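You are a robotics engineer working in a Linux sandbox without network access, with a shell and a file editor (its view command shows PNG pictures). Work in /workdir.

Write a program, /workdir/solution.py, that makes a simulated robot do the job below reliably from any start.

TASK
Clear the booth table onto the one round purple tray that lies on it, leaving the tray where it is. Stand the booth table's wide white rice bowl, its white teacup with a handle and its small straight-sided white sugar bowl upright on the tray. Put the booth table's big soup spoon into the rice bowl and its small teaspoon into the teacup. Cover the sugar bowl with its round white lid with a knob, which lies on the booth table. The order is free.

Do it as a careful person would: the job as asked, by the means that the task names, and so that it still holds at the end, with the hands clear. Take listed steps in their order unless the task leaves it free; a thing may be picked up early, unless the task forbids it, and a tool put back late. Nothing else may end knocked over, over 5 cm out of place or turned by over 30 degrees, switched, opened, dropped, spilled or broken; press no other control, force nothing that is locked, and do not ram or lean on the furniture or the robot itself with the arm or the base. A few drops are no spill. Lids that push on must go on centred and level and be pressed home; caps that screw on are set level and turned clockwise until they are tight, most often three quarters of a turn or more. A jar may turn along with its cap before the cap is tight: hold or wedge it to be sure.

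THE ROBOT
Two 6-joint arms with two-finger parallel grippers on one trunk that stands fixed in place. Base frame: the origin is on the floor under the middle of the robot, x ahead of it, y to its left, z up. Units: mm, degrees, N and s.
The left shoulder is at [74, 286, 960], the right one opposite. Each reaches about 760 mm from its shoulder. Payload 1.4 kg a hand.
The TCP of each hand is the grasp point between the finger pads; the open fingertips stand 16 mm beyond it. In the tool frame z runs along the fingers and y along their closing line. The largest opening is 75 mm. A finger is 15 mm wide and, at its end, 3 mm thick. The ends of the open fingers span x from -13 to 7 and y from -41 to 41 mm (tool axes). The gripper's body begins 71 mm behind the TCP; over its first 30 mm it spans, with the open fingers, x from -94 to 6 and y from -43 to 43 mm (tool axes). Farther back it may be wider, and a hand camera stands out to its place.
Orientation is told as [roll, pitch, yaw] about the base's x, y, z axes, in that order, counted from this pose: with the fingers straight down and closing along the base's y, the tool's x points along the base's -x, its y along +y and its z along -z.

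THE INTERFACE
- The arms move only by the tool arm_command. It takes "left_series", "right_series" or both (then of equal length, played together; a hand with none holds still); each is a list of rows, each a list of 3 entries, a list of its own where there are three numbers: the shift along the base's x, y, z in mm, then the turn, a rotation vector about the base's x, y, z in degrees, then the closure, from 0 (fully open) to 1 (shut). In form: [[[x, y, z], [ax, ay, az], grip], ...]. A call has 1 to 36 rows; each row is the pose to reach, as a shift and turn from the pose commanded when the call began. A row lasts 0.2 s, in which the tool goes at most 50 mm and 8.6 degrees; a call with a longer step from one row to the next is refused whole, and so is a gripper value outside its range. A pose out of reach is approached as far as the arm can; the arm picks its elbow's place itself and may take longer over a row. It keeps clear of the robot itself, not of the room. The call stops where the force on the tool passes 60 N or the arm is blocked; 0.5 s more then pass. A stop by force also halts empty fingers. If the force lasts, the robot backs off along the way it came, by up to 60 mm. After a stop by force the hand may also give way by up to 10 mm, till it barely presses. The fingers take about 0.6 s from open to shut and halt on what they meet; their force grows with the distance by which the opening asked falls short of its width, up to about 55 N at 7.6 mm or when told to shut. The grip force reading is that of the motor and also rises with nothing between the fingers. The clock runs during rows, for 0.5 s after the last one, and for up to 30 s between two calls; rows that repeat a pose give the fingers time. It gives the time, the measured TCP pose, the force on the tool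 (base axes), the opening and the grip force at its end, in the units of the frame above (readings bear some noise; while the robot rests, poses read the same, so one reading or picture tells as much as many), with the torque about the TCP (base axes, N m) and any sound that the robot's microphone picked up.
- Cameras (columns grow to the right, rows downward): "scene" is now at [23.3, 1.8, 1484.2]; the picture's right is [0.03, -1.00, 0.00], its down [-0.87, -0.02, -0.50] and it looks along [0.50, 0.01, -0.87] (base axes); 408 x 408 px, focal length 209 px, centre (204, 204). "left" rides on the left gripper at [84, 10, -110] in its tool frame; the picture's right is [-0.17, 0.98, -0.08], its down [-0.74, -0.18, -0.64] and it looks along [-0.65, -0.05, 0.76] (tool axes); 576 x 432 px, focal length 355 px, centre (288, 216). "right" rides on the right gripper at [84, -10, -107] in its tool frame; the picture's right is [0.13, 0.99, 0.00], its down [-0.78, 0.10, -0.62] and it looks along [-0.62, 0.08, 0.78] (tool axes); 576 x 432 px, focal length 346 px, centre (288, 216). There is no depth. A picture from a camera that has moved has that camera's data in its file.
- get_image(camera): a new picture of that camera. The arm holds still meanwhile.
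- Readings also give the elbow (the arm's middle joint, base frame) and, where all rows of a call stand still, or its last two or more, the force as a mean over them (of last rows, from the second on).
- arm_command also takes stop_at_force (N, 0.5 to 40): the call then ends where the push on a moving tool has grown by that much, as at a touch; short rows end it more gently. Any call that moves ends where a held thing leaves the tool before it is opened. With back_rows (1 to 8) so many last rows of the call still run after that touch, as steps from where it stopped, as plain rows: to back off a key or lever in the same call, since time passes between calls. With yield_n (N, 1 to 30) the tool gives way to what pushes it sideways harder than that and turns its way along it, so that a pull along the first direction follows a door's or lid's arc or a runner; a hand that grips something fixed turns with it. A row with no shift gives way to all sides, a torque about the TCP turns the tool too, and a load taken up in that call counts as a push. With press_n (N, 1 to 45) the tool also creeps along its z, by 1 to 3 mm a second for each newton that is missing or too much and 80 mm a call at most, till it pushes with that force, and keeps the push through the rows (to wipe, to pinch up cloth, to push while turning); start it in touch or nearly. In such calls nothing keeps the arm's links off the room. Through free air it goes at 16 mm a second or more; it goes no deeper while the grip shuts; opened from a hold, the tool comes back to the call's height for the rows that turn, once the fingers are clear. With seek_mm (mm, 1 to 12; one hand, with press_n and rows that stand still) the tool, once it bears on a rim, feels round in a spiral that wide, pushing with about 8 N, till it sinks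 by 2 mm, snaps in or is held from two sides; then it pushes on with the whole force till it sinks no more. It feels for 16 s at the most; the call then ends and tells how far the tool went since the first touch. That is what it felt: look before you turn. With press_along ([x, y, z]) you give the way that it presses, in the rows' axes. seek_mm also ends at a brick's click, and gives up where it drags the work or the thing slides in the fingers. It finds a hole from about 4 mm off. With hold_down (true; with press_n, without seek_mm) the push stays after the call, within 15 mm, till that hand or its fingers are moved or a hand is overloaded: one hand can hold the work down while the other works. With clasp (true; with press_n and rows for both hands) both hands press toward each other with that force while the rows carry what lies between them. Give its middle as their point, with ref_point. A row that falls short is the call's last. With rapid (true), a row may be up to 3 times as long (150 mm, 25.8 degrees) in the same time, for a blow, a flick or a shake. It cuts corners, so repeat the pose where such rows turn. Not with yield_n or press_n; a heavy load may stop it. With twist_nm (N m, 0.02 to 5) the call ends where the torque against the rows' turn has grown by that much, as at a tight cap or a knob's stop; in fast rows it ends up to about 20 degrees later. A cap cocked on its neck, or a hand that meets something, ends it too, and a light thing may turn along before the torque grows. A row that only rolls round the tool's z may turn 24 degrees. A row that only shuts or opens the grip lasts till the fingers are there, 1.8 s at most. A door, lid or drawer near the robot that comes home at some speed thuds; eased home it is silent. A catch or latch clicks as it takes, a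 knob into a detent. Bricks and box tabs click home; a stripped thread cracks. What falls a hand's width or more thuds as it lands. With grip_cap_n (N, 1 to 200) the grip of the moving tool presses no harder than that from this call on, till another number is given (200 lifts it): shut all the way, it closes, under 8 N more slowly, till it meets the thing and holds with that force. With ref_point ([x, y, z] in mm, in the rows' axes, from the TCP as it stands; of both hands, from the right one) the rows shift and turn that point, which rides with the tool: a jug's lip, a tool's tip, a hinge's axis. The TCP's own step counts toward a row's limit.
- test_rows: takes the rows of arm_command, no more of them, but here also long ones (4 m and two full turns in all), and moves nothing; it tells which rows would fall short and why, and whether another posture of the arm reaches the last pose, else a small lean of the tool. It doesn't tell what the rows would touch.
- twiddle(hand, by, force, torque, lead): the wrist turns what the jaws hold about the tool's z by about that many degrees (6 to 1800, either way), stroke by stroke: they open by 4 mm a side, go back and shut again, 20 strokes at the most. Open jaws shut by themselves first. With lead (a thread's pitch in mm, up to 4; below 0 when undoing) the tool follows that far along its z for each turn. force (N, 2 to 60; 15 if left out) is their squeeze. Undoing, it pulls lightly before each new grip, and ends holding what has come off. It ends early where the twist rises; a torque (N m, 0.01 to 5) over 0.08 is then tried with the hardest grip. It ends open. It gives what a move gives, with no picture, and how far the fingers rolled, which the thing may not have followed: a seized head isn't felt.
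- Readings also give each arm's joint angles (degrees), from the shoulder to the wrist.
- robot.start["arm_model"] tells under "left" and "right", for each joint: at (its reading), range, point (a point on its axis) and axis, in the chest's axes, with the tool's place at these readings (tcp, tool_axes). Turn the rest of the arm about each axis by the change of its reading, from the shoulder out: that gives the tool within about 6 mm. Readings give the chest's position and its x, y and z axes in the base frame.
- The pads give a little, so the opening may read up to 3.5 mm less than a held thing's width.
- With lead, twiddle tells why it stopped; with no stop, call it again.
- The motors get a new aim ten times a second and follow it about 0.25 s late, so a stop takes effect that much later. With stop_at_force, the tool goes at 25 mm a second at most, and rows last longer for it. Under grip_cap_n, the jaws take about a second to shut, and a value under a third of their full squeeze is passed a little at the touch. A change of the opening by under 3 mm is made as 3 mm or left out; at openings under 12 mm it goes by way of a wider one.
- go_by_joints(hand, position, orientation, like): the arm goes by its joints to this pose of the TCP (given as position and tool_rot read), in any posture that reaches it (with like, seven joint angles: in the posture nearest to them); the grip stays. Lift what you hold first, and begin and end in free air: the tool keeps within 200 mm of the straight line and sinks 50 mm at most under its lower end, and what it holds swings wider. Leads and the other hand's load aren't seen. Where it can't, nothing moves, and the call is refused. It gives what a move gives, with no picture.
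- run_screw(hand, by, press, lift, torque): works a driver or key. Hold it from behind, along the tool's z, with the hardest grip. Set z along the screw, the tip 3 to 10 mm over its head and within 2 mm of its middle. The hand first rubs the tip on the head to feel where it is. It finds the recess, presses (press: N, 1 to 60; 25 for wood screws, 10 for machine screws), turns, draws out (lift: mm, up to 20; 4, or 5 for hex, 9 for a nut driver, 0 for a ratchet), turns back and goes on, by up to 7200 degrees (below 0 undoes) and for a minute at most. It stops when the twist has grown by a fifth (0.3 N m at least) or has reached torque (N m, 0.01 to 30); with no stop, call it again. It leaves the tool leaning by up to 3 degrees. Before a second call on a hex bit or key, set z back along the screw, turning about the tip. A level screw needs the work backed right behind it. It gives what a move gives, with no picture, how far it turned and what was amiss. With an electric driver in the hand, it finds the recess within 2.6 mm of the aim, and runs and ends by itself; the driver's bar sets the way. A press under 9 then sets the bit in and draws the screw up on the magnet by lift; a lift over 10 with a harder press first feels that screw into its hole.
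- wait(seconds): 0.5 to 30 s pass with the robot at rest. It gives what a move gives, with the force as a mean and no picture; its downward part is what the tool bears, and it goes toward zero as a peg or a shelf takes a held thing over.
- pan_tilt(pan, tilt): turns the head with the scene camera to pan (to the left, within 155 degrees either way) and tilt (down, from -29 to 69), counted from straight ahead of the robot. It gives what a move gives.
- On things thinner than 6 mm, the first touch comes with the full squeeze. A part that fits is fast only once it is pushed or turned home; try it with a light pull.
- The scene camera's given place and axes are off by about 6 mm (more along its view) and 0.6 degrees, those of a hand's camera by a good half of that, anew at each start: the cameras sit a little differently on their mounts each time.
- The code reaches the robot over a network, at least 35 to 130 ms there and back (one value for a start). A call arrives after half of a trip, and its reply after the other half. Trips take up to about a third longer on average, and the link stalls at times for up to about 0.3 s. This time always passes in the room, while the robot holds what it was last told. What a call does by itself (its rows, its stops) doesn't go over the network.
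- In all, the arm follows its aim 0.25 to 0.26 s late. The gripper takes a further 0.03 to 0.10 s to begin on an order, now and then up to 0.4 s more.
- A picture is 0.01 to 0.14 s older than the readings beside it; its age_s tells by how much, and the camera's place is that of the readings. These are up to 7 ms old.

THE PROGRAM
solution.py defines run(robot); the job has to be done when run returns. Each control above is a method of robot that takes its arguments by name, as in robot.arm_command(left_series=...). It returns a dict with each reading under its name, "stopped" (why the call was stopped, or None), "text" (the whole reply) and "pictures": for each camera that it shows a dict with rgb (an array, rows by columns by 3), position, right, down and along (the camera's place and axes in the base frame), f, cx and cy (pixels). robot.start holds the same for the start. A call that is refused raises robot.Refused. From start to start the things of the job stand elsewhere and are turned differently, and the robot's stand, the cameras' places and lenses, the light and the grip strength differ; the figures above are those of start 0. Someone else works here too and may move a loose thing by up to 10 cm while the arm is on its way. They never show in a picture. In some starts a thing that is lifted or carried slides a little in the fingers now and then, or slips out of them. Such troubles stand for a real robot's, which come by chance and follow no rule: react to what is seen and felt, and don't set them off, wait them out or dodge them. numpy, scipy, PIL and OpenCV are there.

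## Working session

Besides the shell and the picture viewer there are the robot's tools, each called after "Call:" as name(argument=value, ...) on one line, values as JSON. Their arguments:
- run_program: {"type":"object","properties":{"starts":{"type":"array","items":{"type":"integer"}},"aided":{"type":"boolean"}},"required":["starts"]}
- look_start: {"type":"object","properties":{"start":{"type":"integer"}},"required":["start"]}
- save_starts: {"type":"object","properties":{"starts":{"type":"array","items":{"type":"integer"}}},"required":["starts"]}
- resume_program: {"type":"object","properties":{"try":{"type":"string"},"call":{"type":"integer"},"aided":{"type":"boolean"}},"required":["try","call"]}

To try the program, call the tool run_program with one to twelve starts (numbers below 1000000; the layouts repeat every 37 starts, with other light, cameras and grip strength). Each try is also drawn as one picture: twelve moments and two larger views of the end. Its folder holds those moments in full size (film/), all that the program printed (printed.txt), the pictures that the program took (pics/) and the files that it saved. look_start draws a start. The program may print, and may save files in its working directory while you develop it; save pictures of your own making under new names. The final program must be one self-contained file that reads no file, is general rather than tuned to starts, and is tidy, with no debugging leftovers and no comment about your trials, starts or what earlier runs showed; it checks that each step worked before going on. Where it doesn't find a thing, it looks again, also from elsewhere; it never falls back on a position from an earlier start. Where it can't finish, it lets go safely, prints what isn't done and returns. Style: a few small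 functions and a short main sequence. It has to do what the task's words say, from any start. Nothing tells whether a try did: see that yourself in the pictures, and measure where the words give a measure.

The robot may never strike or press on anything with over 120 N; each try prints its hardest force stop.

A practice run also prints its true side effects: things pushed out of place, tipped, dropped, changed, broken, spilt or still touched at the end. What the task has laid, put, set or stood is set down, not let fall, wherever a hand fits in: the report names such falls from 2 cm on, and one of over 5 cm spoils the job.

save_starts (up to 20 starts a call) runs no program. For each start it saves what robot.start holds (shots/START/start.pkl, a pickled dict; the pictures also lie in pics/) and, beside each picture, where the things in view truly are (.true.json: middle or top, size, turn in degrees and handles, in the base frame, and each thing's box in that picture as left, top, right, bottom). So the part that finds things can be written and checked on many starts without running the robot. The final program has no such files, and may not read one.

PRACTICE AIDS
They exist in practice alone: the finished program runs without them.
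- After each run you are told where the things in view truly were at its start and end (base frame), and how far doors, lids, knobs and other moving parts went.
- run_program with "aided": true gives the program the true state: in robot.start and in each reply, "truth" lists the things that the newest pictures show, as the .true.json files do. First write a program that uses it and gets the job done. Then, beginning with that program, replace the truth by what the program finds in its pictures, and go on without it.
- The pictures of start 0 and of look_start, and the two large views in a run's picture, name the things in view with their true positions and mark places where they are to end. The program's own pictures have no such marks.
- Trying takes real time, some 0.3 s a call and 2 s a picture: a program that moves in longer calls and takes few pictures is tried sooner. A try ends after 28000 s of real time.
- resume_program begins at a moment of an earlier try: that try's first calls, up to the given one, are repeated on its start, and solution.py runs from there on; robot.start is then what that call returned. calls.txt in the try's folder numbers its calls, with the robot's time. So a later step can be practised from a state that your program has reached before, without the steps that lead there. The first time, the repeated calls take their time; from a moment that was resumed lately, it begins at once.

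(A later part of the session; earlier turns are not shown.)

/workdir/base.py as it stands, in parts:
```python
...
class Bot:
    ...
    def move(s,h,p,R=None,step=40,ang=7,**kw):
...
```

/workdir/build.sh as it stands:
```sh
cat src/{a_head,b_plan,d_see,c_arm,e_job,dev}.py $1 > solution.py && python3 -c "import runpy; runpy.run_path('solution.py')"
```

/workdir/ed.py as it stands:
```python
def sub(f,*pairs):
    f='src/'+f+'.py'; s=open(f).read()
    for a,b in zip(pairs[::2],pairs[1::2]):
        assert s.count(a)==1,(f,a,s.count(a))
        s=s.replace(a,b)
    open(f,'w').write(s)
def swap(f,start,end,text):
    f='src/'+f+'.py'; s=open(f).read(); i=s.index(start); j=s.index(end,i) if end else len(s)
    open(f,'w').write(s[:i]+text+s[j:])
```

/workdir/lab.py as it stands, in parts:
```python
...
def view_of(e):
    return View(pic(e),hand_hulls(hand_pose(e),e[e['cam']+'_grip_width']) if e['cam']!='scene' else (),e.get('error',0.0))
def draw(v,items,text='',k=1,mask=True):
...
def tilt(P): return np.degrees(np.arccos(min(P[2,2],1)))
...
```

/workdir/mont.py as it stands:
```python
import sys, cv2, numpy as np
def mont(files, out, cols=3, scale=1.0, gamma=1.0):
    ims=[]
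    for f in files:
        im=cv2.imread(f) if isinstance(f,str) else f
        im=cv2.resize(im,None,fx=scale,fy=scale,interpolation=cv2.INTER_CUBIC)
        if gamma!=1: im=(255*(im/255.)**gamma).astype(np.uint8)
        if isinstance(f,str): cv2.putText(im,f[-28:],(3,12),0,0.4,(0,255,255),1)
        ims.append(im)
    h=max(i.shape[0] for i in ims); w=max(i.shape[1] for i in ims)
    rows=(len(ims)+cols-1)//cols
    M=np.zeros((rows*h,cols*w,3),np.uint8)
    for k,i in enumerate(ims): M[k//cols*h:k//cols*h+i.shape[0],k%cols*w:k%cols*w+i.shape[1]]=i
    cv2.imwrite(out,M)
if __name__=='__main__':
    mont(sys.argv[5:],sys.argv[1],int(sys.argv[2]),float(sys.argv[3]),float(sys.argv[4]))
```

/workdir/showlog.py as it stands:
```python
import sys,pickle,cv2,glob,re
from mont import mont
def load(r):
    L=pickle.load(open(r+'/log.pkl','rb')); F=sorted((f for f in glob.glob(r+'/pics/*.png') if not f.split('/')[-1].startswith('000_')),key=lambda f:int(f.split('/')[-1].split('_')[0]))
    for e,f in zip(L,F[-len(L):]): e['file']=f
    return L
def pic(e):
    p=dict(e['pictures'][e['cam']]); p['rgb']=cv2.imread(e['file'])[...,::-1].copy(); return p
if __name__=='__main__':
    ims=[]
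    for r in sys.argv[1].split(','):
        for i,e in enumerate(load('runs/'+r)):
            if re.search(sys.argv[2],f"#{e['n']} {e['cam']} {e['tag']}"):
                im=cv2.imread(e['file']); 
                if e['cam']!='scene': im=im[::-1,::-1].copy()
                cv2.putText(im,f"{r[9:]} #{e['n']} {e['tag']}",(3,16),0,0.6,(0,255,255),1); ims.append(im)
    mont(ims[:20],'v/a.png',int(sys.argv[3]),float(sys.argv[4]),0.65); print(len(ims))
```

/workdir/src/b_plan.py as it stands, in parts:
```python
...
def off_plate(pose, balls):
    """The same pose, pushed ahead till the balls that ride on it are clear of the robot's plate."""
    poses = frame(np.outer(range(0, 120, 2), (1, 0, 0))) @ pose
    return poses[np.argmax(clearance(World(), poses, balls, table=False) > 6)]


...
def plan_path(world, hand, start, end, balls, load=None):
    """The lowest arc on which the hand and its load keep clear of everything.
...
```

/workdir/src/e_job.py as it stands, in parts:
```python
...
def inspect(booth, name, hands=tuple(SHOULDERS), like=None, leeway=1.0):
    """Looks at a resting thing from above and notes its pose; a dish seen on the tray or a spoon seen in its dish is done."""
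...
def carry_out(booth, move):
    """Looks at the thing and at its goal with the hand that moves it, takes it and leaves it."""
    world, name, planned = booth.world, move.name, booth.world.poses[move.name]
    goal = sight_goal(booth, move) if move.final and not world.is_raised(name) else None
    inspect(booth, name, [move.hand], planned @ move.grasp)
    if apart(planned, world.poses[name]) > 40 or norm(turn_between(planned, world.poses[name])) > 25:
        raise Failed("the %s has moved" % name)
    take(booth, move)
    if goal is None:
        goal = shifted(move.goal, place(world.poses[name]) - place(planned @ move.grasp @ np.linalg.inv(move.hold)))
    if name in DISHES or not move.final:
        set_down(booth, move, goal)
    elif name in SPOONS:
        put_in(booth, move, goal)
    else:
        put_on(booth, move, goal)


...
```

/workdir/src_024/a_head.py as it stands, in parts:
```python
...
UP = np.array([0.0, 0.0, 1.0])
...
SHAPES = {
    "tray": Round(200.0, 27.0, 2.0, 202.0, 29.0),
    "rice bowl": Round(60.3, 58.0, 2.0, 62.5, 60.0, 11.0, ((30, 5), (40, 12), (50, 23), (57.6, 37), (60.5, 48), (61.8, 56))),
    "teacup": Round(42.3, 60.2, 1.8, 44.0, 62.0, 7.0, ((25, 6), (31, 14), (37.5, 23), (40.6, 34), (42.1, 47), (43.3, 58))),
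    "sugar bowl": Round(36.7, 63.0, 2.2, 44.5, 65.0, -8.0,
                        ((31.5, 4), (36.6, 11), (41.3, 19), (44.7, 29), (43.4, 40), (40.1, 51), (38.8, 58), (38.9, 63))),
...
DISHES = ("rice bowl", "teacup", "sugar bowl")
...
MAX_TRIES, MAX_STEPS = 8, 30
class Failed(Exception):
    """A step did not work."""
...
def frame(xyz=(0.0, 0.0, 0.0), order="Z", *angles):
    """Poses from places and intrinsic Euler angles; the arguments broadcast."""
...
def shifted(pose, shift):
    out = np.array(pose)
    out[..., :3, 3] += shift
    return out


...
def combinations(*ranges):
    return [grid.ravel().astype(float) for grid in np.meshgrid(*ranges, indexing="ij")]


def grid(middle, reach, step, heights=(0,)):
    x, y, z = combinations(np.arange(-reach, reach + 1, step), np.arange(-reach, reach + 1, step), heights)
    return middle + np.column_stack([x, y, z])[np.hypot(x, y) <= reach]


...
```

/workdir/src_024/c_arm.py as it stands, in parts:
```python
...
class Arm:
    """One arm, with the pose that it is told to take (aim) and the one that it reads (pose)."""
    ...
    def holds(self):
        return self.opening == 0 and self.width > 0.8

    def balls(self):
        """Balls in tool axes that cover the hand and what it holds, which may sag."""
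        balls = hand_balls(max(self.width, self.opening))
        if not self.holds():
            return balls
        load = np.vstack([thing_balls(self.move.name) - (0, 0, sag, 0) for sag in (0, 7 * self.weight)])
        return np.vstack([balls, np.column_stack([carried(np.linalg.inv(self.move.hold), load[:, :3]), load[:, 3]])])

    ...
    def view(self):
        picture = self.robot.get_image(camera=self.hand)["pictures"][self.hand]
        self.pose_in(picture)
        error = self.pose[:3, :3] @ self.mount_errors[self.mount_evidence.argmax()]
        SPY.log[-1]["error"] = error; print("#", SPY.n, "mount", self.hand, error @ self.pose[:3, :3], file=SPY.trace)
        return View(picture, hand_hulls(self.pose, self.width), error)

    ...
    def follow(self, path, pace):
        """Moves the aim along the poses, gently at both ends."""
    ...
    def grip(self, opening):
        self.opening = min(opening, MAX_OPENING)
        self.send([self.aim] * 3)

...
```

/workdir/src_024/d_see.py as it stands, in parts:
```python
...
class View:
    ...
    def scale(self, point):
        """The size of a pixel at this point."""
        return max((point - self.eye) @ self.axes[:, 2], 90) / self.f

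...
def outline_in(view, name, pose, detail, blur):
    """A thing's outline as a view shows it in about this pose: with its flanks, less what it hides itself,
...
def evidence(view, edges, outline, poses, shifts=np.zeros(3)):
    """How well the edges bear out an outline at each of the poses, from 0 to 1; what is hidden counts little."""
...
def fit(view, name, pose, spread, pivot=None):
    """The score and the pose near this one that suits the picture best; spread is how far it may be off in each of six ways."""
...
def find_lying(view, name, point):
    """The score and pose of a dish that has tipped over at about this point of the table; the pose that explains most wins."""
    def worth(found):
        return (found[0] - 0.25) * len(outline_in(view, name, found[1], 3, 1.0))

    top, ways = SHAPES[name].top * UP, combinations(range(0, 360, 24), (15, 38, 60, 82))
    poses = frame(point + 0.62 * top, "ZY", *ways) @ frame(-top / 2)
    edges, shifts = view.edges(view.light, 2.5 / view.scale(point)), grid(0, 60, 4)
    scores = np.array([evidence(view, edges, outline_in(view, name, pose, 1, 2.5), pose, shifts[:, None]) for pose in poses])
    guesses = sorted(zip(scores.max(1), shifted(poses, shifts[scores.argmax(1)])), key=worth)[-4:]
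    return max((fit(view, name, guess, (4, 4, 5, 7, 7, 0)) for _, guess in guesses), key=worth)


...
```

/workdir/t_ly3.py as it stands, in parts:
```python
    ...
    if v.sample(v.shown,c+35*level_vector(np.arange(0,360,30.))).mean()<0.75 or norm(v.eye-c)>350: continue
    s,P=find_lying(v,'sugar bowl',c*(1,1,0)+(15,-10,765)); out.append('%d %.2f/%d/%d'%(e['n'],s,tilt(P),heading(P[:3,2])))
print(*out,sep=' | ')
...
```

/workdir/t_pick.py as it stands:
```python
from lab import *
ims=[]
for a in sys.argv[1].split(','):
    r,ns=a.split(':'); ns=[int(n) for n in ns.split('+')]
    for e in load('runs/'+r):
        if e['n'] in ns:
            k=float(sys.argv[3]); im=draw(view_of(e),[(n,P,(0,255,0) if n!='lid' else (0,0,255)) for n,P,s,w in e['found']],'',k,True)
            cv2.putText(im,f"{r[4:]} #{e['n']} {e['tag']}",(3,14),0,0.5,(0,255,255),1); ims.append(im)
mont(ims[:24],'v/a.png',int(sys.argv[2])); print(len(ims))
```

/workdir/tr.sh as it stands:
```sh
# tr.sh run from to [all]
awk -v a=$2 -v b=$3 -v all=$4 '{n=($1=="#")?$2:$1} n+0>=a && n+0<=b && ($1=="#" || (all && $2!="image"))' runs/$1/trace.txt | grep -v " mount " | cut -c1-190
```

View /workdir/v/a.png

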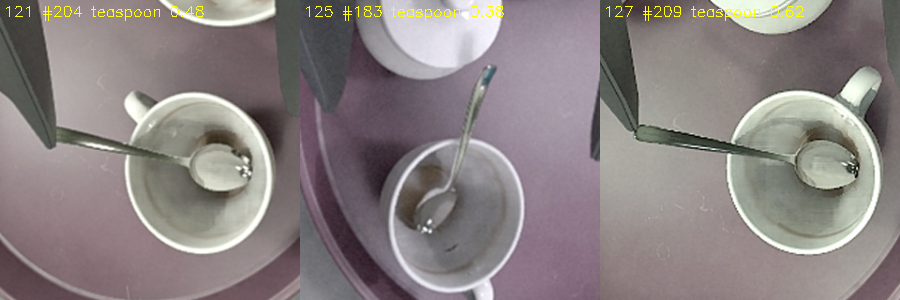

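```bash
cd /workdir && bash tr.sh 026_start124 40 95 1; echo; bash tr.sh 026_start123 183 218 1; python3 t_pick.py 026_start124:49+57+61+69+73+82,026_start123:210 3 1
```

```text
40 104.3 l 7 [ 1.4 -0.6 40.7] [556.6, 86.0, 899.9] [9.7, -28.5, -55.2] F [-3.0, 0.7, -2.8] w 16.0 0.1 
41 109.4 l 22 [-448.   594.   168.4] [113.3, 680.6, 1075.1] [0.0, -29.3, 82.0] F [1.5, 3.8, 2.1] w 16.0 0.0 
# 43    head error [-2.6  3.9  6.1]
#   43 survey teacup 0.76 [315.2  45.2 775.6] yaw 0 tilt [0. 0.] ([304.0, 36.0, 771.0], -123.0, 0, [740.0, 802.0])
#   43 survey rice bowl 0.65 [ 439.5 -111.3  774.6] yaw 0 tilt [0. 0.] ([429.0, -106.0, 770.0], 56.0, 0, [740.0, 800.0])
44 119.7 l 29 [ 340.5 -588.2 -117.8] [451.5, 91.2, 957.5] [10.8, 29.1, -129.1] F [0.9, 0.0, -0.6] w 75.0 0.1 
#   45 lying 0.28 sugar bowl 0.74 [443.8  84.3 787.3] yaw 168 tilt [ -7.2 -61.9] ([442.0, 106.0, 781.0], -41.0, 59, [716.0, 847.0])
# 45 MOVE sugar bowl left 1.1  [ 3.5 -2.1 36.6] [ 90.   8. -25.]
46 137.2 l 31 [110.2 -10.  -43.6] [559.0, 80.1, 922.2] [-12.2, 28.9, 83.4] F [-6.8, 1.6, -1.0] w 75.0 0.1 
#   47 observe tray 0.45 [692.6  79.6 766.3] yaw 0 tilt [-0.9 -1.8] ([685.0, 83.0, 754.0], -135.0, 0, [740.0, 769.0])
48 141.6 l 12 [-204.5   16.3   33.1] [358.1, 97.1, 948.3] [0.4, 0.6, 15.4] F [5.5, -2.2, 1.7] w 75.0 0.0 
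#   49 observe sugar bowl 0.40 [428.2  93.4 798.6] yaw -0 tilt [ 2.4 -5.1] ([442.0, 106.0, 781.0], -41.0, 59, [716.0, 847.0])
# 49 Trouble: the sugar bowl is not where it should be
50 145.1 l 3 [ 1.1  0.6 -3.5] [357.7, 97.9, 948.1] [0.4, 0.7, 15.5] F [-0.1, -0.3, -0.9] w 75.0 0.1 
51 146.2 l 3 [0. 0. 0.] [357.6, 97.9, 948.1] [0.4, 0.7, 15.5] F [-0.2, -0.2, -0.1] w 75.0 0.0 
52 147.8 l 5 [-0.1  0.1 27.4] [357.4, 98.9, 976.9] [0.6, 1.0, 15.6] F [-7.0, 3.6, -3.8] w 75.0 0.1 
53 152.3 l 19 [-247.2  581.2  104.5] [111.8, 679.0, 1077.2] [0.0, -29.3, 82.4] F [1.1, -0.1, -0.4] w 75.0 0.0 
# 55    head error [-1.3  0.3  8.4]
#   55 survey teacup 0.76 [315.6  41.5 780.1] yaw 0 tilt [0. 0.] ([304.0, 36.0, 771.0], -123.0, 0, [740.0, 802.0])
#   55 survey rice bowl 0.66 [ 439.4 -114.4  779.1] yaw 0 tilt [0. 0.] ([429.0, -106.0, 770.0], 56.0, 0, [740.0, 800.0])
56 162.2 l 31 [ 287.7 -608.8 -119.4] [398.7, 71.8, 956.6] [10.7, 28.9, -144.3] F [1.4, -0.2, 0.0] w 75.0 0.0 
#   57 lying 0.29 sugar bowl 0.77 [440.   83.6 790.7] yaw 168 tilt [ -7.2 -60.9] ([442.0, 106.0, 781.0], -41.0, 59, [716.0, 847.0])
# 57 MOVE sugar bowl left 1.2  [-19.3  37.3  34.9] [ 90.   8. -25.]
58 179.8 l 33 [163.    7.1 -37.4] [561.8, 77.4, 918.9] [-10.8, 29.7, 84.3] F [7.2, -1.5, 1.5] w 75.0 0.1 
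#   59 observe tray 0.44 [691.9  77.  767.1] yaw 0 tilt [-1.  -1.9] ([685.0, 83.0, 754.0], -135.0, 0, [740.0, 769.0])
60 186.2 l 22 [-206.3    8.2   30.4] [354.7, 85.8, 948.3] [29.8, 9.5, -54.4] F [4.8, -5.7, 0.9] w 75.0 0.0 
#   61 lying 0.45 sugar bowl 0.59 [424.9  95.9 806.3] yaw -124 tilt [ 12.  -30.1] ([442.0, 106.0, 781.0], -41.0, 59, [716.0, 847.0])
# 61 Trouble: the sugar bowl has moved
62 189.5 l 3 [ 0.   0.1 -5. ] [353.9, 86.8, 947.5] [29.7, 9.8, -54.4] F [-2.3, 2.7, -0.8] w 75.0 0.2 
63 190.7 l 3 [0. 0. 0.] [353.9, 86.8, 947.5] [29.7, 9.8, -54.4] F [-2.1, 2.3, -0.8] w 75.0 0.1 
64 192.4 l 6 [-1.2  1.5 35.8] [354.0, 88.1, 978.5] [29.7, 9.9, -54.4] F [0.4, -0.7, -2.0] w 75.0 0.1 
65 197.1 l 20 [-243.2  592.    95.7] [111.7, 679.9, 1077.3] [0.6, -29.2, 81.9] F [1.5, 2.0, 1.4] w 75.0 0.0 
# 67    head error [-1.1 -0.9 10.1]
#   67 survey teacup 0.76 [316.6  40.4 779.9] yaw 0 tilt [0. 0.] ([304.0, 36.0, 771.0], -123.0, 0, [740.0, 802.0])
#   67 survey rice bowl 0.65 [ 440.8 -115.9  778.9] yaw 0 tilt [0. 0.] ([429.0, -106.0, 770.0], 56.0, 0, [740.0, 800.0])
68 207.2 l 31 [ 281.9 -601.3  -97. ] [392.8, 78.0, 979.6] [11.0, 29.0, -144.2] F [4.3, -5.1, 1.0] w 75.0 0.0 
#   69 lying 0.30 sugar bowl 0.78 [441.4  82.5 791.8] yaw 168 tilt [ -7.2 -61.2] ([442.0, 106.0, 781.0], -41.0, 59, [716.0, 847.0])
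# 69 MOVE sugar bowl left 1.2  [ 3.5 -2.  36. ] [ 90.   8. -25.]
70 225.0 l 33 [170.8  -1.5 -60.1] [562.0, 75.5, 919.0] [-10.8, 30.0, 84.4] F [-1.3, -0.2, -0.7] w 75.0 0.0 
#   71 observe tray 0.45 [691.4  77.2 766.3] yaw 0 tilt [-1.2 -2. ] ([685.0, 83.0, 754.0], -135.0, 0, [740.0, 769.0])
72 229.6 l 13 [-181.1   87.1   18.1] [382.2, 163.8, 938.8] [-20.5, 10.2, -2.8] F [7.8, 0.0, 1.0] w 75.0 0.2 
#   73 lying 0.47 sugar bowl 0.71 [445.2 103.3 787.1] yaw 168 tilt [ -4.8 -61.4] ([442.0, 106.0, 781.0], -41.0, 59, [716.0, 847.0])
74 234.4 l 9 [ -13.4  -19.6 -122.5] [371.6, 143.0, 822.5] [-2.1, -36.2, 6.4] F [3.3, -0.7, 2.2] w 36.0 0.1 
#   75 observe sugar bowl 0.62 [436.6  96.1 797.5] yaw 7 tilt [ -8.5 -60.3] ([442.0, 106.0, 781.0], -41.0, 59, [716.0, 847.0])
76 236.6 l 4 [19.6 -3.2 -2.8] [385.0, 139.8, 816.0] [-0.9, -36.0, 5.8] F [-3.4, 1.9, 0.8] w 36.0 0.1 
#   77 observe sugar bowl 0.56 [437.3  98.5 798.4] yaw 7 tilt [ -8.8 -60.1] ([442.0, 106.0, 781.0], -41.0, 59, [716.0, 847.0])
78 239.1 l 6 [ 28.5  -2.5 -13. ] [413.9, 138.6, 803.8] [-1.1, -36.1, 5.7] F [-3.0, 1.0, 1.5] w 36.0 0.0 
79 240.5 l 3 [0. 0. 0.] [421.3, 132.2, 809.8] [-3.4, -37.3, 6.7] F [-2.5, 0.7, 3.8] w 7.2 59.2 
#   79 gripped 7.2 sugar bowl 0.00 [446.4  92.9 804.4] yaw 10 tilt [ -6.3 -62.8] ([457.0, 107.0, 782.0], -28.0, 55, [718.0, 846.0])
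80 242.7 l 8 [ 17.3 -10.2  48.1] [421.2, 132.5, 833.9] [-3.4, -37.4, 6.7] F [0.6, 0.4, -4.5] w 5.9 58.7 
81 249.4 l 26 [ 94.2 -95.8   9.2] [525.2, 34.8, 843.7] [9.8, 23.0, 93.8] F [7.7, -2.6, -1.9] w 5.6 58.9 
#   82 held sugar bowl 0.40 [554.6  37.8 802.7] yaw 88 tilt [8.6 9. ] ([541.0, 32.0, 787.0], 68.0, 18, [738.0, 837.0])
83 253.7 l 11 [ 7.2  2.7 13.8] [529.9, 39.0, 852.1] [0.1, 31.5, 89.5] F [8.1, -2.2, -3.3] w 5.6 59.3 
84 255.5 l 6 [ -2.7  -0.2 -28.2] [529.8, 38.4, 838.2] [-0.1, 31.6, 89.6] F [-2.4, 1.0, -1.0] w 5.6 59.1 
85 256.7 l 3 [ 1.2  0.1 -0.8] [529.5, 39.0, 836.3] [0.2, 31.6, 89.7] F [-5.9, 1.1, -0.7] w 5.6 58.6 
86 257.9 l 3 [-1.9 -0.6 -7.3] [530.9, 38.3, 833.0] [-0.4, 31.8, 89.4] F [7.4, -1.6, -0.7] w 5.6 59.3 
87 259.0 l 3 [-0.  -0.4 -3.8] [532.0, 36.8, 832.2] [-1.2, 32.2, 88.8] F [3.1, -1.2, 0.7] w 5.6 58.4 
88 260.2 l 3 [ 1.3  1.6 -2.8] [531.9, 36.8, 831.9] [-1.1, 32.1, 88.7] F [-3.0, 0.2, 0.5] w 5.6 59.2 
89 261.4 l 3 [ 0.2  1.  -6.5] [534.3, 36.7, 831.0] [-1.7, 32.3, 88.5] F [-1.2, -0.7, 1.6] w 5.6 59.0 
#   89 down sugar bowl 0.00 [575.7  37.  809. ] yaw 89 tilt [-7.4 -9.4] ([568.0, 28.0, 784.0], 64.0, 18, [737.0, 830.0])
90 262.6 l 3 [0.4 0.4 6.6] [533.8, 36.0, 832.2] [-1.7, 32.3, 88.4] F [5.7, -1.3, -1.3] w 5.6 59.1 
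91 263.9 l 3 [0. 0. 0.] [533.9, 36.4, 831.9] [-1.7, 32.3, 88.4] F [-0.2, 0.1, -0.1] w 21.6 0.0 
92 266.1 l 8 [ 2.  -0.6 50.8] [533.2, 35.6, 871.9] [-1.7, 32.3, 88.4] F [-2.0, 0.4, -2.7] w 21.6 0.0 
93 271.2 l 22 [-425.7  642.9  198.2] [112.0, 679.2, 1077.6] [0.2, -29.3, 82.4] F [1.6, 4.5, 3.0] w 21.6 0.1 
# 95    head error [-1.3 -1.7 11.8]
#   95 survey sugar bowl 0.74 [581.6  17.6 785.5] yaw 0 tilt [0. 0.] ([567.0, 24.0, 777.0], 65.0, 0, [744.0, 809.0])
#   95 survey teacup 0.76 [315.6  39.5 784. ] yaw 0 tilt [0. 0.] ([304.0, 36.0, 771.0], -123.0, 0, [740.0, 802.0])
#   95 survey rice bowl 0.66 [ 439.1 -116.3  783. ] yaw 0 tilt [0. 0.] ([429.0, -106.0, 770.0], 56.0, 0, [740.0, 800.0])

183 407.2 r 3 [-2.   0.8 -4.1] [279.4, 87.1, 781.0] [0.0, -30.1, 161.0] F [-1.5, -2.3, 1.0] w 35.7 0.0 
184 408.5 r 3 [ 1.2 -0.9 -4. ] [280.3, 87.0, 779.6] [-0.1, -30.1, 160.9] F [1.8, 0.9, 4.8] w 35.7 0.0 
185 409.7 r 3 [-0.8  0.3 -4. ] [279.9, 87.5, 779.2] [-0.1, -30.0, 161.0] F [-1.3, -1.2, 5.8] w 35.7 0.6 
186 411.0 r 3 [ 1.  -0.7 -4. ] [280.8, 87.2, 779.1] [-0.2, -30.0, 160.9] F [-1.0, -2.1, 5.9] w 36.0 0.3 
# 186    touch [-1.7  0.3 -1.2]
187 412.5 r 3 [0. 0. 0.] [281.6, 89.1, 779.6] [-0.8, -30.2, 161.1] F [-2.1, -2.7, 4.8] w 1.5 59.9 
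#   187 gripped 1.5 teaspoon 0.00 [302.7  81.8 772.4] yaw -19 tilt [ 0.7 -0. ] ([302.0, 87.0, 769.0], -6.0, 92, [748.0, 789.0])
188 414.7 r 8 [ 4.4  8.2 49.6] [281.3, 88.3, 802.4] [-0.2, -30.2, 161.0] F [0.9, 0.7, -2.1] w 1.5 60.1 
189 422.9 r 36 [ 424.8 -201.5  170. ] [706.9, -110.7, 988.1] [-1.4, -71.0, 36.0] F [7.0, 1.9, 2.1] w 1.5 60.1 
190 425.5 r 10 [  86.2 -133.6  -45.9] [796.4, -241.7, 947.1] [-2.0, -82.5, 2.4] F [-0.5, 1.1, 1.8] w 1.5 59.8 
#   190 goal teaspoon 0.00 [ 786.9 -244.1  844. ] yaw 180 tilt [ -0. -52.] ([793.0, -244.0, 922.0], -161.0, 102, [861.0, 982.0])
191 427.1 r 5 [  0.1  -3.5 -22.1] [795.7, -245.7, 921.4] [-1.2, -82.0, 0.9] F [0.7, 0.5, 1.1] w 1.5 60.3 
192 428.8 r 5 [ 0.8  4.9 20. ] [794.7, -242.5, 918.6] [1.2, -81.9, -0.9] F [3.2, 0.5, -2.6] w 1.5 59.8 
193 430.0 r 3 [ 1.1 -3.9  3.8] [795.1, -245.4, 921.1] [0.7, -81.9, -0.8] F [10.5, 0.7, -3.4] w 1.5 60.0 
194 432.2 r 8 [ -2.6   3.3 -48.8] [794.8, -243.7, 893.1] [-0.9, -81.8, 0.8] F [-14.3, -1.6, 2.3] w 1.5 59.7 
195 433.7 r 4 [  0.   -0.7 -14. ] [794.8, -244.3, 879.3] [-1.0, -81.7, 0.8] F [2.7, 0.2, 0.1] w 1.5 60.3 
196 434.9 r 3 [ 0.  -0.9 -4. ] [795.1, -244.9, 878.1] [0.7, -81.8, -0.5] F [-2.3, 0.5, 0.9] w 1.5 60.5 
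197 436.1 r 3 [-0.4  2.4 -4. ] [794.4, -243.1, 873.0] [0.1, -81.7, -0.2] F [-6.9, -0.8, 2.1] w 1.5 60.0 
198 437.4 r 3 [ 2.6 -2.6  2.3] [796.2, -244.9, 871.8] [0.3, -82.1, -0.4] F [-10.8, -0.9, 2.2] w 1.5 60.1 
199 438.8 r 4 [ -2.6   2.3 -10.3] [795.4, -243.2, 866.6] [0.6, -82.2, -0.4] F [-7.0, 0.5, 3.1] w 1.5 60.3 
200 440.1 r 3 [ 0.8 -2.8 -1.9] [794.9, -244.6, 862.1] [-0.6, -82.1, 0.3] F [-3.6, -0.3, 2.6] w 1.5 60.2 
201 441.3 r 3 [1.6 1.2 0.2] [795.4, -244.7, 861.0] [-0.2, -82.3, 0.2] F [-8.6, -0.3, 1.9] w 1.5 60.4 
202 442.5 r 3 [-0.2  1.4 -4. ] [794.8, -244.0, 856.4] [-0.2, -82.1, 0.3] F [-6.3, 0.1, 1.8] w 1.5 59.6 
203 443.7 r 3 [-0.  -0.7 -4. ] [796.0, -243.2, 855.1] [0.2, -82.6, -0.1] F [-13.3, -1.1, 4.9] w 1.5 60.5 
204 445.0 r 3 [-0.1 -1.9 -4.6] [796.6, -244.1, 855.1] [0.8, -83.0, -0.9] F [-8.1, -1.3, 3.9] w 1.5 60.5 
#   205 down True teaspoon 0.00 [ 788.8 -244.   832.9] yaw 180 tilt [ -0. -53.] ([793.0, -248.0, 830.0], -162.0, 102, [769.0, 890.0])
206 446.6 r 4 [ 0.3  1.7 10.1] [796.8, -243.2, 855.9] [0.9, -83.0, -0.9] F [-0.8, -0.2, -0.3] w 1.5 59.6 
207 448.1 r 3 [0. 0. 0.] [796.8, -243.2, 855.7] [0.9, -83.0, -0.9] F [-1.3, -0.3, 0.9] w 17.4 0.0 
208 450.1 r 7 [-38.6   2.7  16.8] [762.4, -237.2, 877.0] [16.9, -85.7, -16.4] F [7.6, 0.6, -3.1] w 17.4 0.0 
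209 454.9 r 20 [-66.2  -6.9 100.4] [692.8, -249.1, 964.3] [-43.2, 22.2, 99.8] F [5.5, 1.5, 1.2] w 75.0 0.1 
#   210 observe teacup 0.79 [ 758.7 -239.   802.1] yaw 12 tilt [ 2.1 -1.8] ([765.0, -239.0, 793.0], 13.0, 0, [762.0, 824.0])
#   210 observe teaspoon 0.51 [ 787.2 -243.5  826.8] yaw -175 tilt [ -0.9 -44.6] ([786.0, -244.0, 817.0], -173.0, 45, [762.0, 872.0])
211 462.5 r 24 [-486.6 -392.   108. ] [207.1, -639.9, 1077.0] [0.0, -29.5, -66.2] F [3.4, -5.9, 5.6] w 75.0 0.0 
# 213    head error [-11.8   0.5  11.6]
#   213 survey rice bowl 0.67 [672.5 -17.7 793.3] yaw 0 tilt [0. 0.] ([657.0, -24.0, 792.0], 85.0, 0, [762.0, 822.0])
214 471.2 l 27 [ 404.1 -445.8 -145. ] [552.7, 220.3, 923.8] [-0.5, 20.4, -119.9] F [8.8, -4.3, 0.2] w 75.0 0.1 
#   215 observe soup spoon 0.55 [567.2 240.3 768.3] yaw -90 tilt [-0.6  0. ] ([566.0, 243.0, 768.0], -93.0, 0, [758.0, 777.0])
# 215 MOVE soup spoon left 1.8  [89.7  0.   0. ] [ 45.2 -35.4  44.7]
216 483.1 l 36 [  35.3 -204.9   32.9] [586.8, 16.1, 955.8] [-29.1, 9.5, 69.3] F [12.2, -4.8, 2.0] w 75.0 0.0 
#   217 observe rice bowl 0.79 [658.9 -30.8 805.3] yaw 15 tilt [-2.1 -0. ] ([657.0, -24.0, 792.0], 85.0, 0, [762.0, 822.0])
218 486.5 l 8 [-70.2 223.2 -28.3] [520.8, 237.0, 931.9] [-9.5, 10.5, 87.9] F [11.6, 0.1, 0.6] w 75.0 0.0 
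7
```

View /workdir/v/a.png

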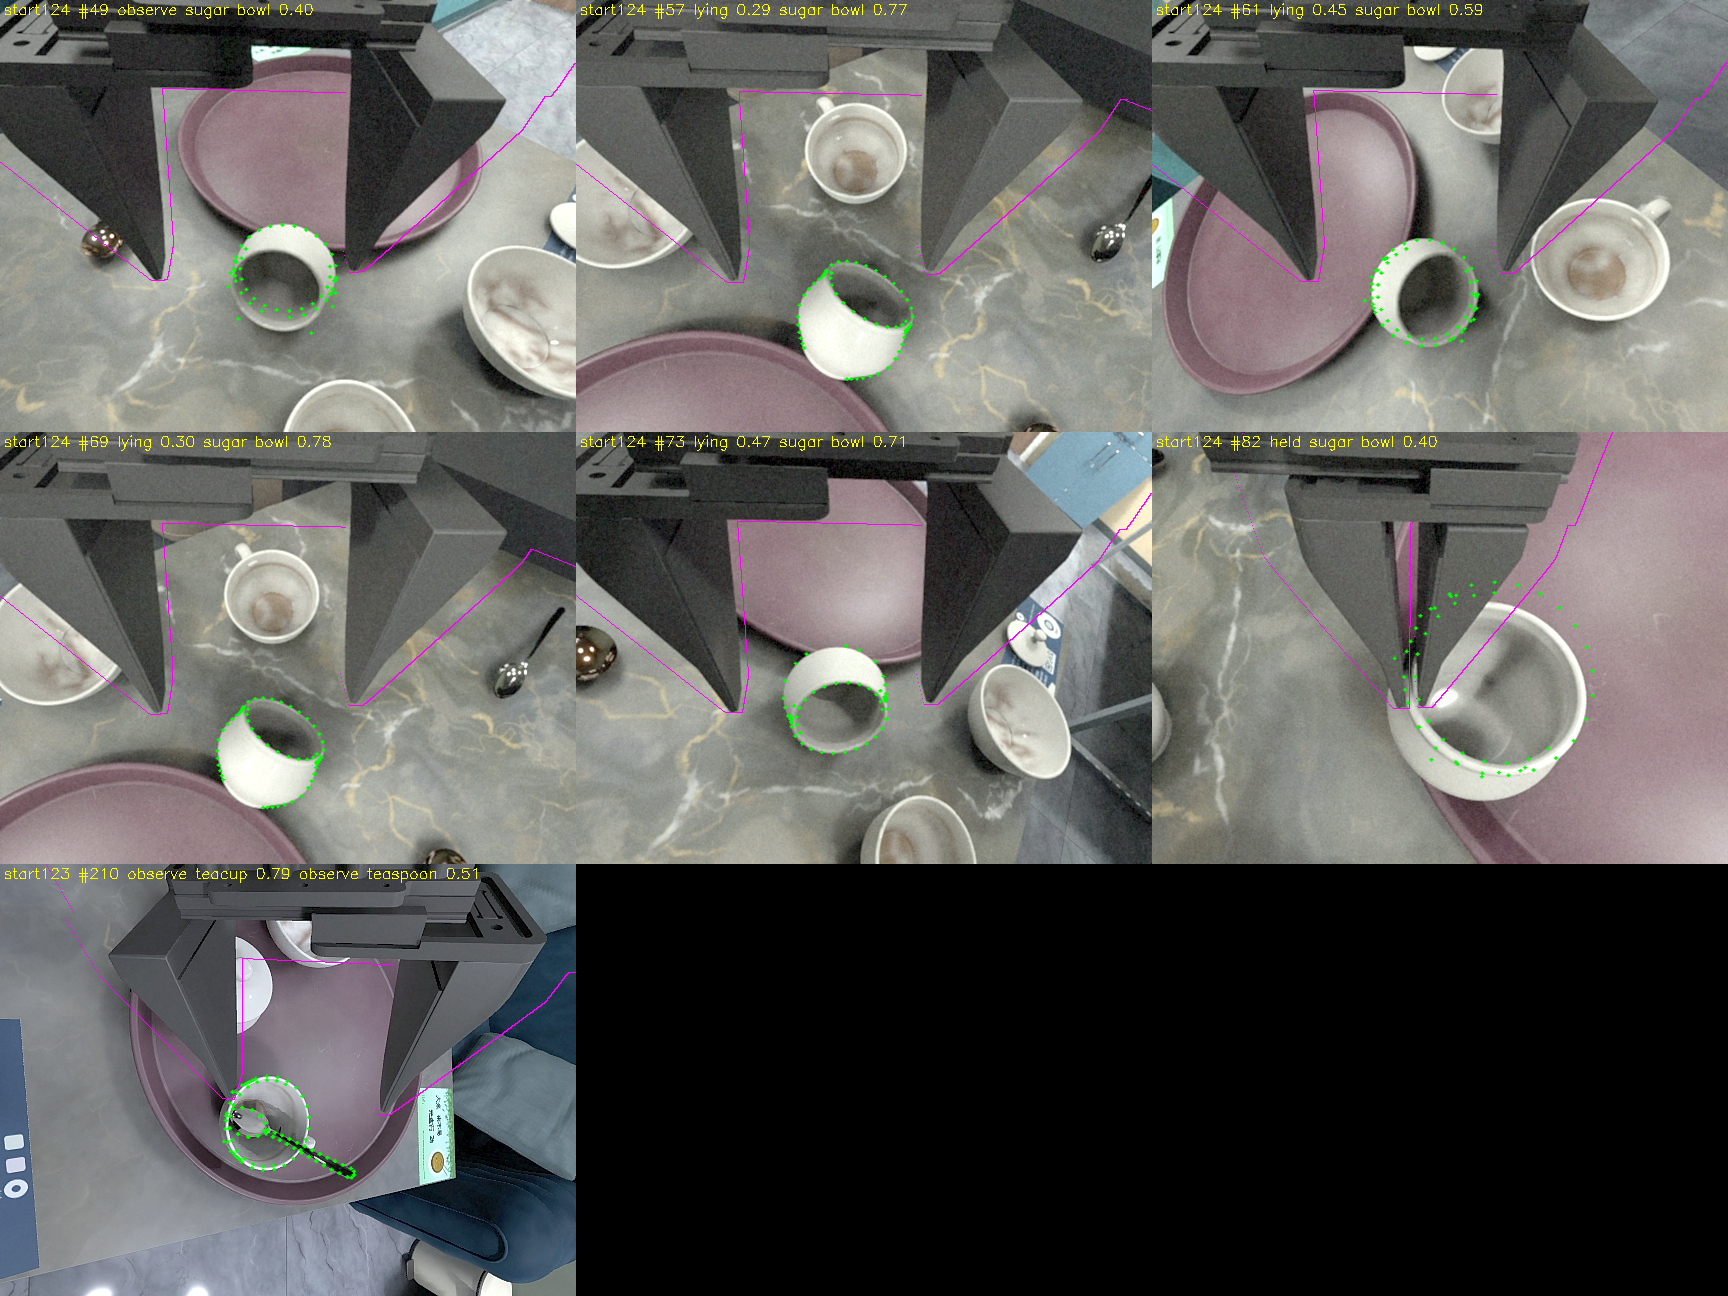

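```bash
cd /workdir && cat > t_ly4.py <<'EOF'
from lab import *
H=eval(sys.argv[1]); N=int(sys.argv[2])
def find_lying(view, name, point):
    def worth(found):
        return (found[0] - 0.25) * len(outline_in(view, name, found[1], 3, 1.0))
    top, ways = SHAPES[name].top * UP, combinations(range(0, 360, int(sys.argv[3])), (15, 38, 60, 82))
    poses = frame(point + 0.62 * top, "ZY", *ways) @ frame(-top / 2)
    edges, shifts = view.edges(view.light, 2.5 / view.scale(point)), grid(0, 60, 4, H)
    scores = np.array([evidence(view, edges, outline_in(view, name, pose, 1, 2.5), pose, shifts[:, None]) for pose in poses])
    guesses = sorted(zip(scores.max(1), shifted(poses, shifts[scores.argmax(1)])), key=worth)[-N:]
    return max((fit(view, name, guess, (4, 4, 5, 7, 7, 0)) for _, guess in guesses), key=worth)
t0=time.time(); k=0
for r in ['runs/026_start124']+sorted(glob.glob('runs/024_*')):
  out=[]
  for e in load(r):
    for n,P,s,w in e['found']:
      t=e['T'][n]
      if e['cam']=='scene' or n not in DISHES or t['tilt']<40 or e[e['cam']+'_grip_width']<70 or abs(t['centre'][0])>2000: continue
      v=view_of(e); c=np.array(t['centre'])
      for dz in (-8,12):
        sc,L=find_lying(v,n,c+(10,-10,-38+dz)); k+=1; out.append('%d %.2f/%d'%(e['n'],sc,tilt(L)) if abs(tilt(L)-59)>10 or sc<0.58 else '.')
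  print(r,*out)
print((time.time()-t0)/k)
EOF
(python3 t_ly4.py "(0,)" 4 24 > s0.txt &  python3 t_ly4.py "(-8,10)" 6 18 > s1.txt; wait); cat s0.txt s1.txt
```

```text
runs/026_start124 . . 49 0.48/57 49 0.53/23 . . 61 0.66/98 61 0.57/34 . . . .
runs/024_start41 . . . .
runs/024_start45 . . 36 0.49/35 . . . . .
runs/024_start49 . . . .
runs/024_start51 . . 35 0.55/73 .
runs/024_start55 . 90 0.50/45 . . . .
runs/024_start99 120 0.50/17 . 128 0.48/70 . 132 0.49/69 .
1.019067184491591
runs/026_start124 . . 49 0.49/11 49 0.57/23 . . 61 0.53/28 61 0.60/34 . . . .
runs/024_start41 . . . .
runs/024_start45 . . . . . . . .
runs/024_start49 . . . .
runs/024_start51 . . . .
runs/024_start55 . . . . . .
runs/024_start99 . . . . 132 0.49/80 .
1.6207844073122197
```

```bash
cd /workdir && cat > e31.py <<'EOF'
from ed import *
sub('d_see','combinations(range(0, 360, 24), (15, 38, 60, 82))','combinations(range(0, 360, 18), (15, 38, 60, 82))','grid(0, 60, 4)\n','grid(0, 60, 4, (-8, 10))\n','key=worth)[-4:]','key=worth)[-6:]')
sub('e_job','inspect(booth, name, [move.hand], planned @ move.grasp)','inspect(booth, name, [move.hand], planned @ move.grasp, leeway=0.85)')
EOF
python3 e31.py; cat > x_drop.py <<'EOF'

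_travel=Arm.travel; DROPPED=set(); MAX_STEPS=34
def travel(self,world,target):
    name=self.move.name if self.holds() else None
    rng=np.random.default_rng(int(abs(target[0,3])*1000))
    if name is None or name in DROPPED: return _travel(self,world,target)
    DROPPED.add(name)
    if name in DISHES and rng.random()<0.6: return _travel(self,world,target)
    self.bound_for=target
    path=plan_path(world,self.hand,self.aim,off_plate(target,self.balls()),self.balls(),name)
    self.follow(path[:int(rng.uniform(26,66))],0.6)
    self.grip(self.width+20); self.grip(0)
    raise Failed('dropped on purpose %s'%name)
Arm.travel=travel
EOF
bash build.sh x_drop.py
```

```text
(no output)
```

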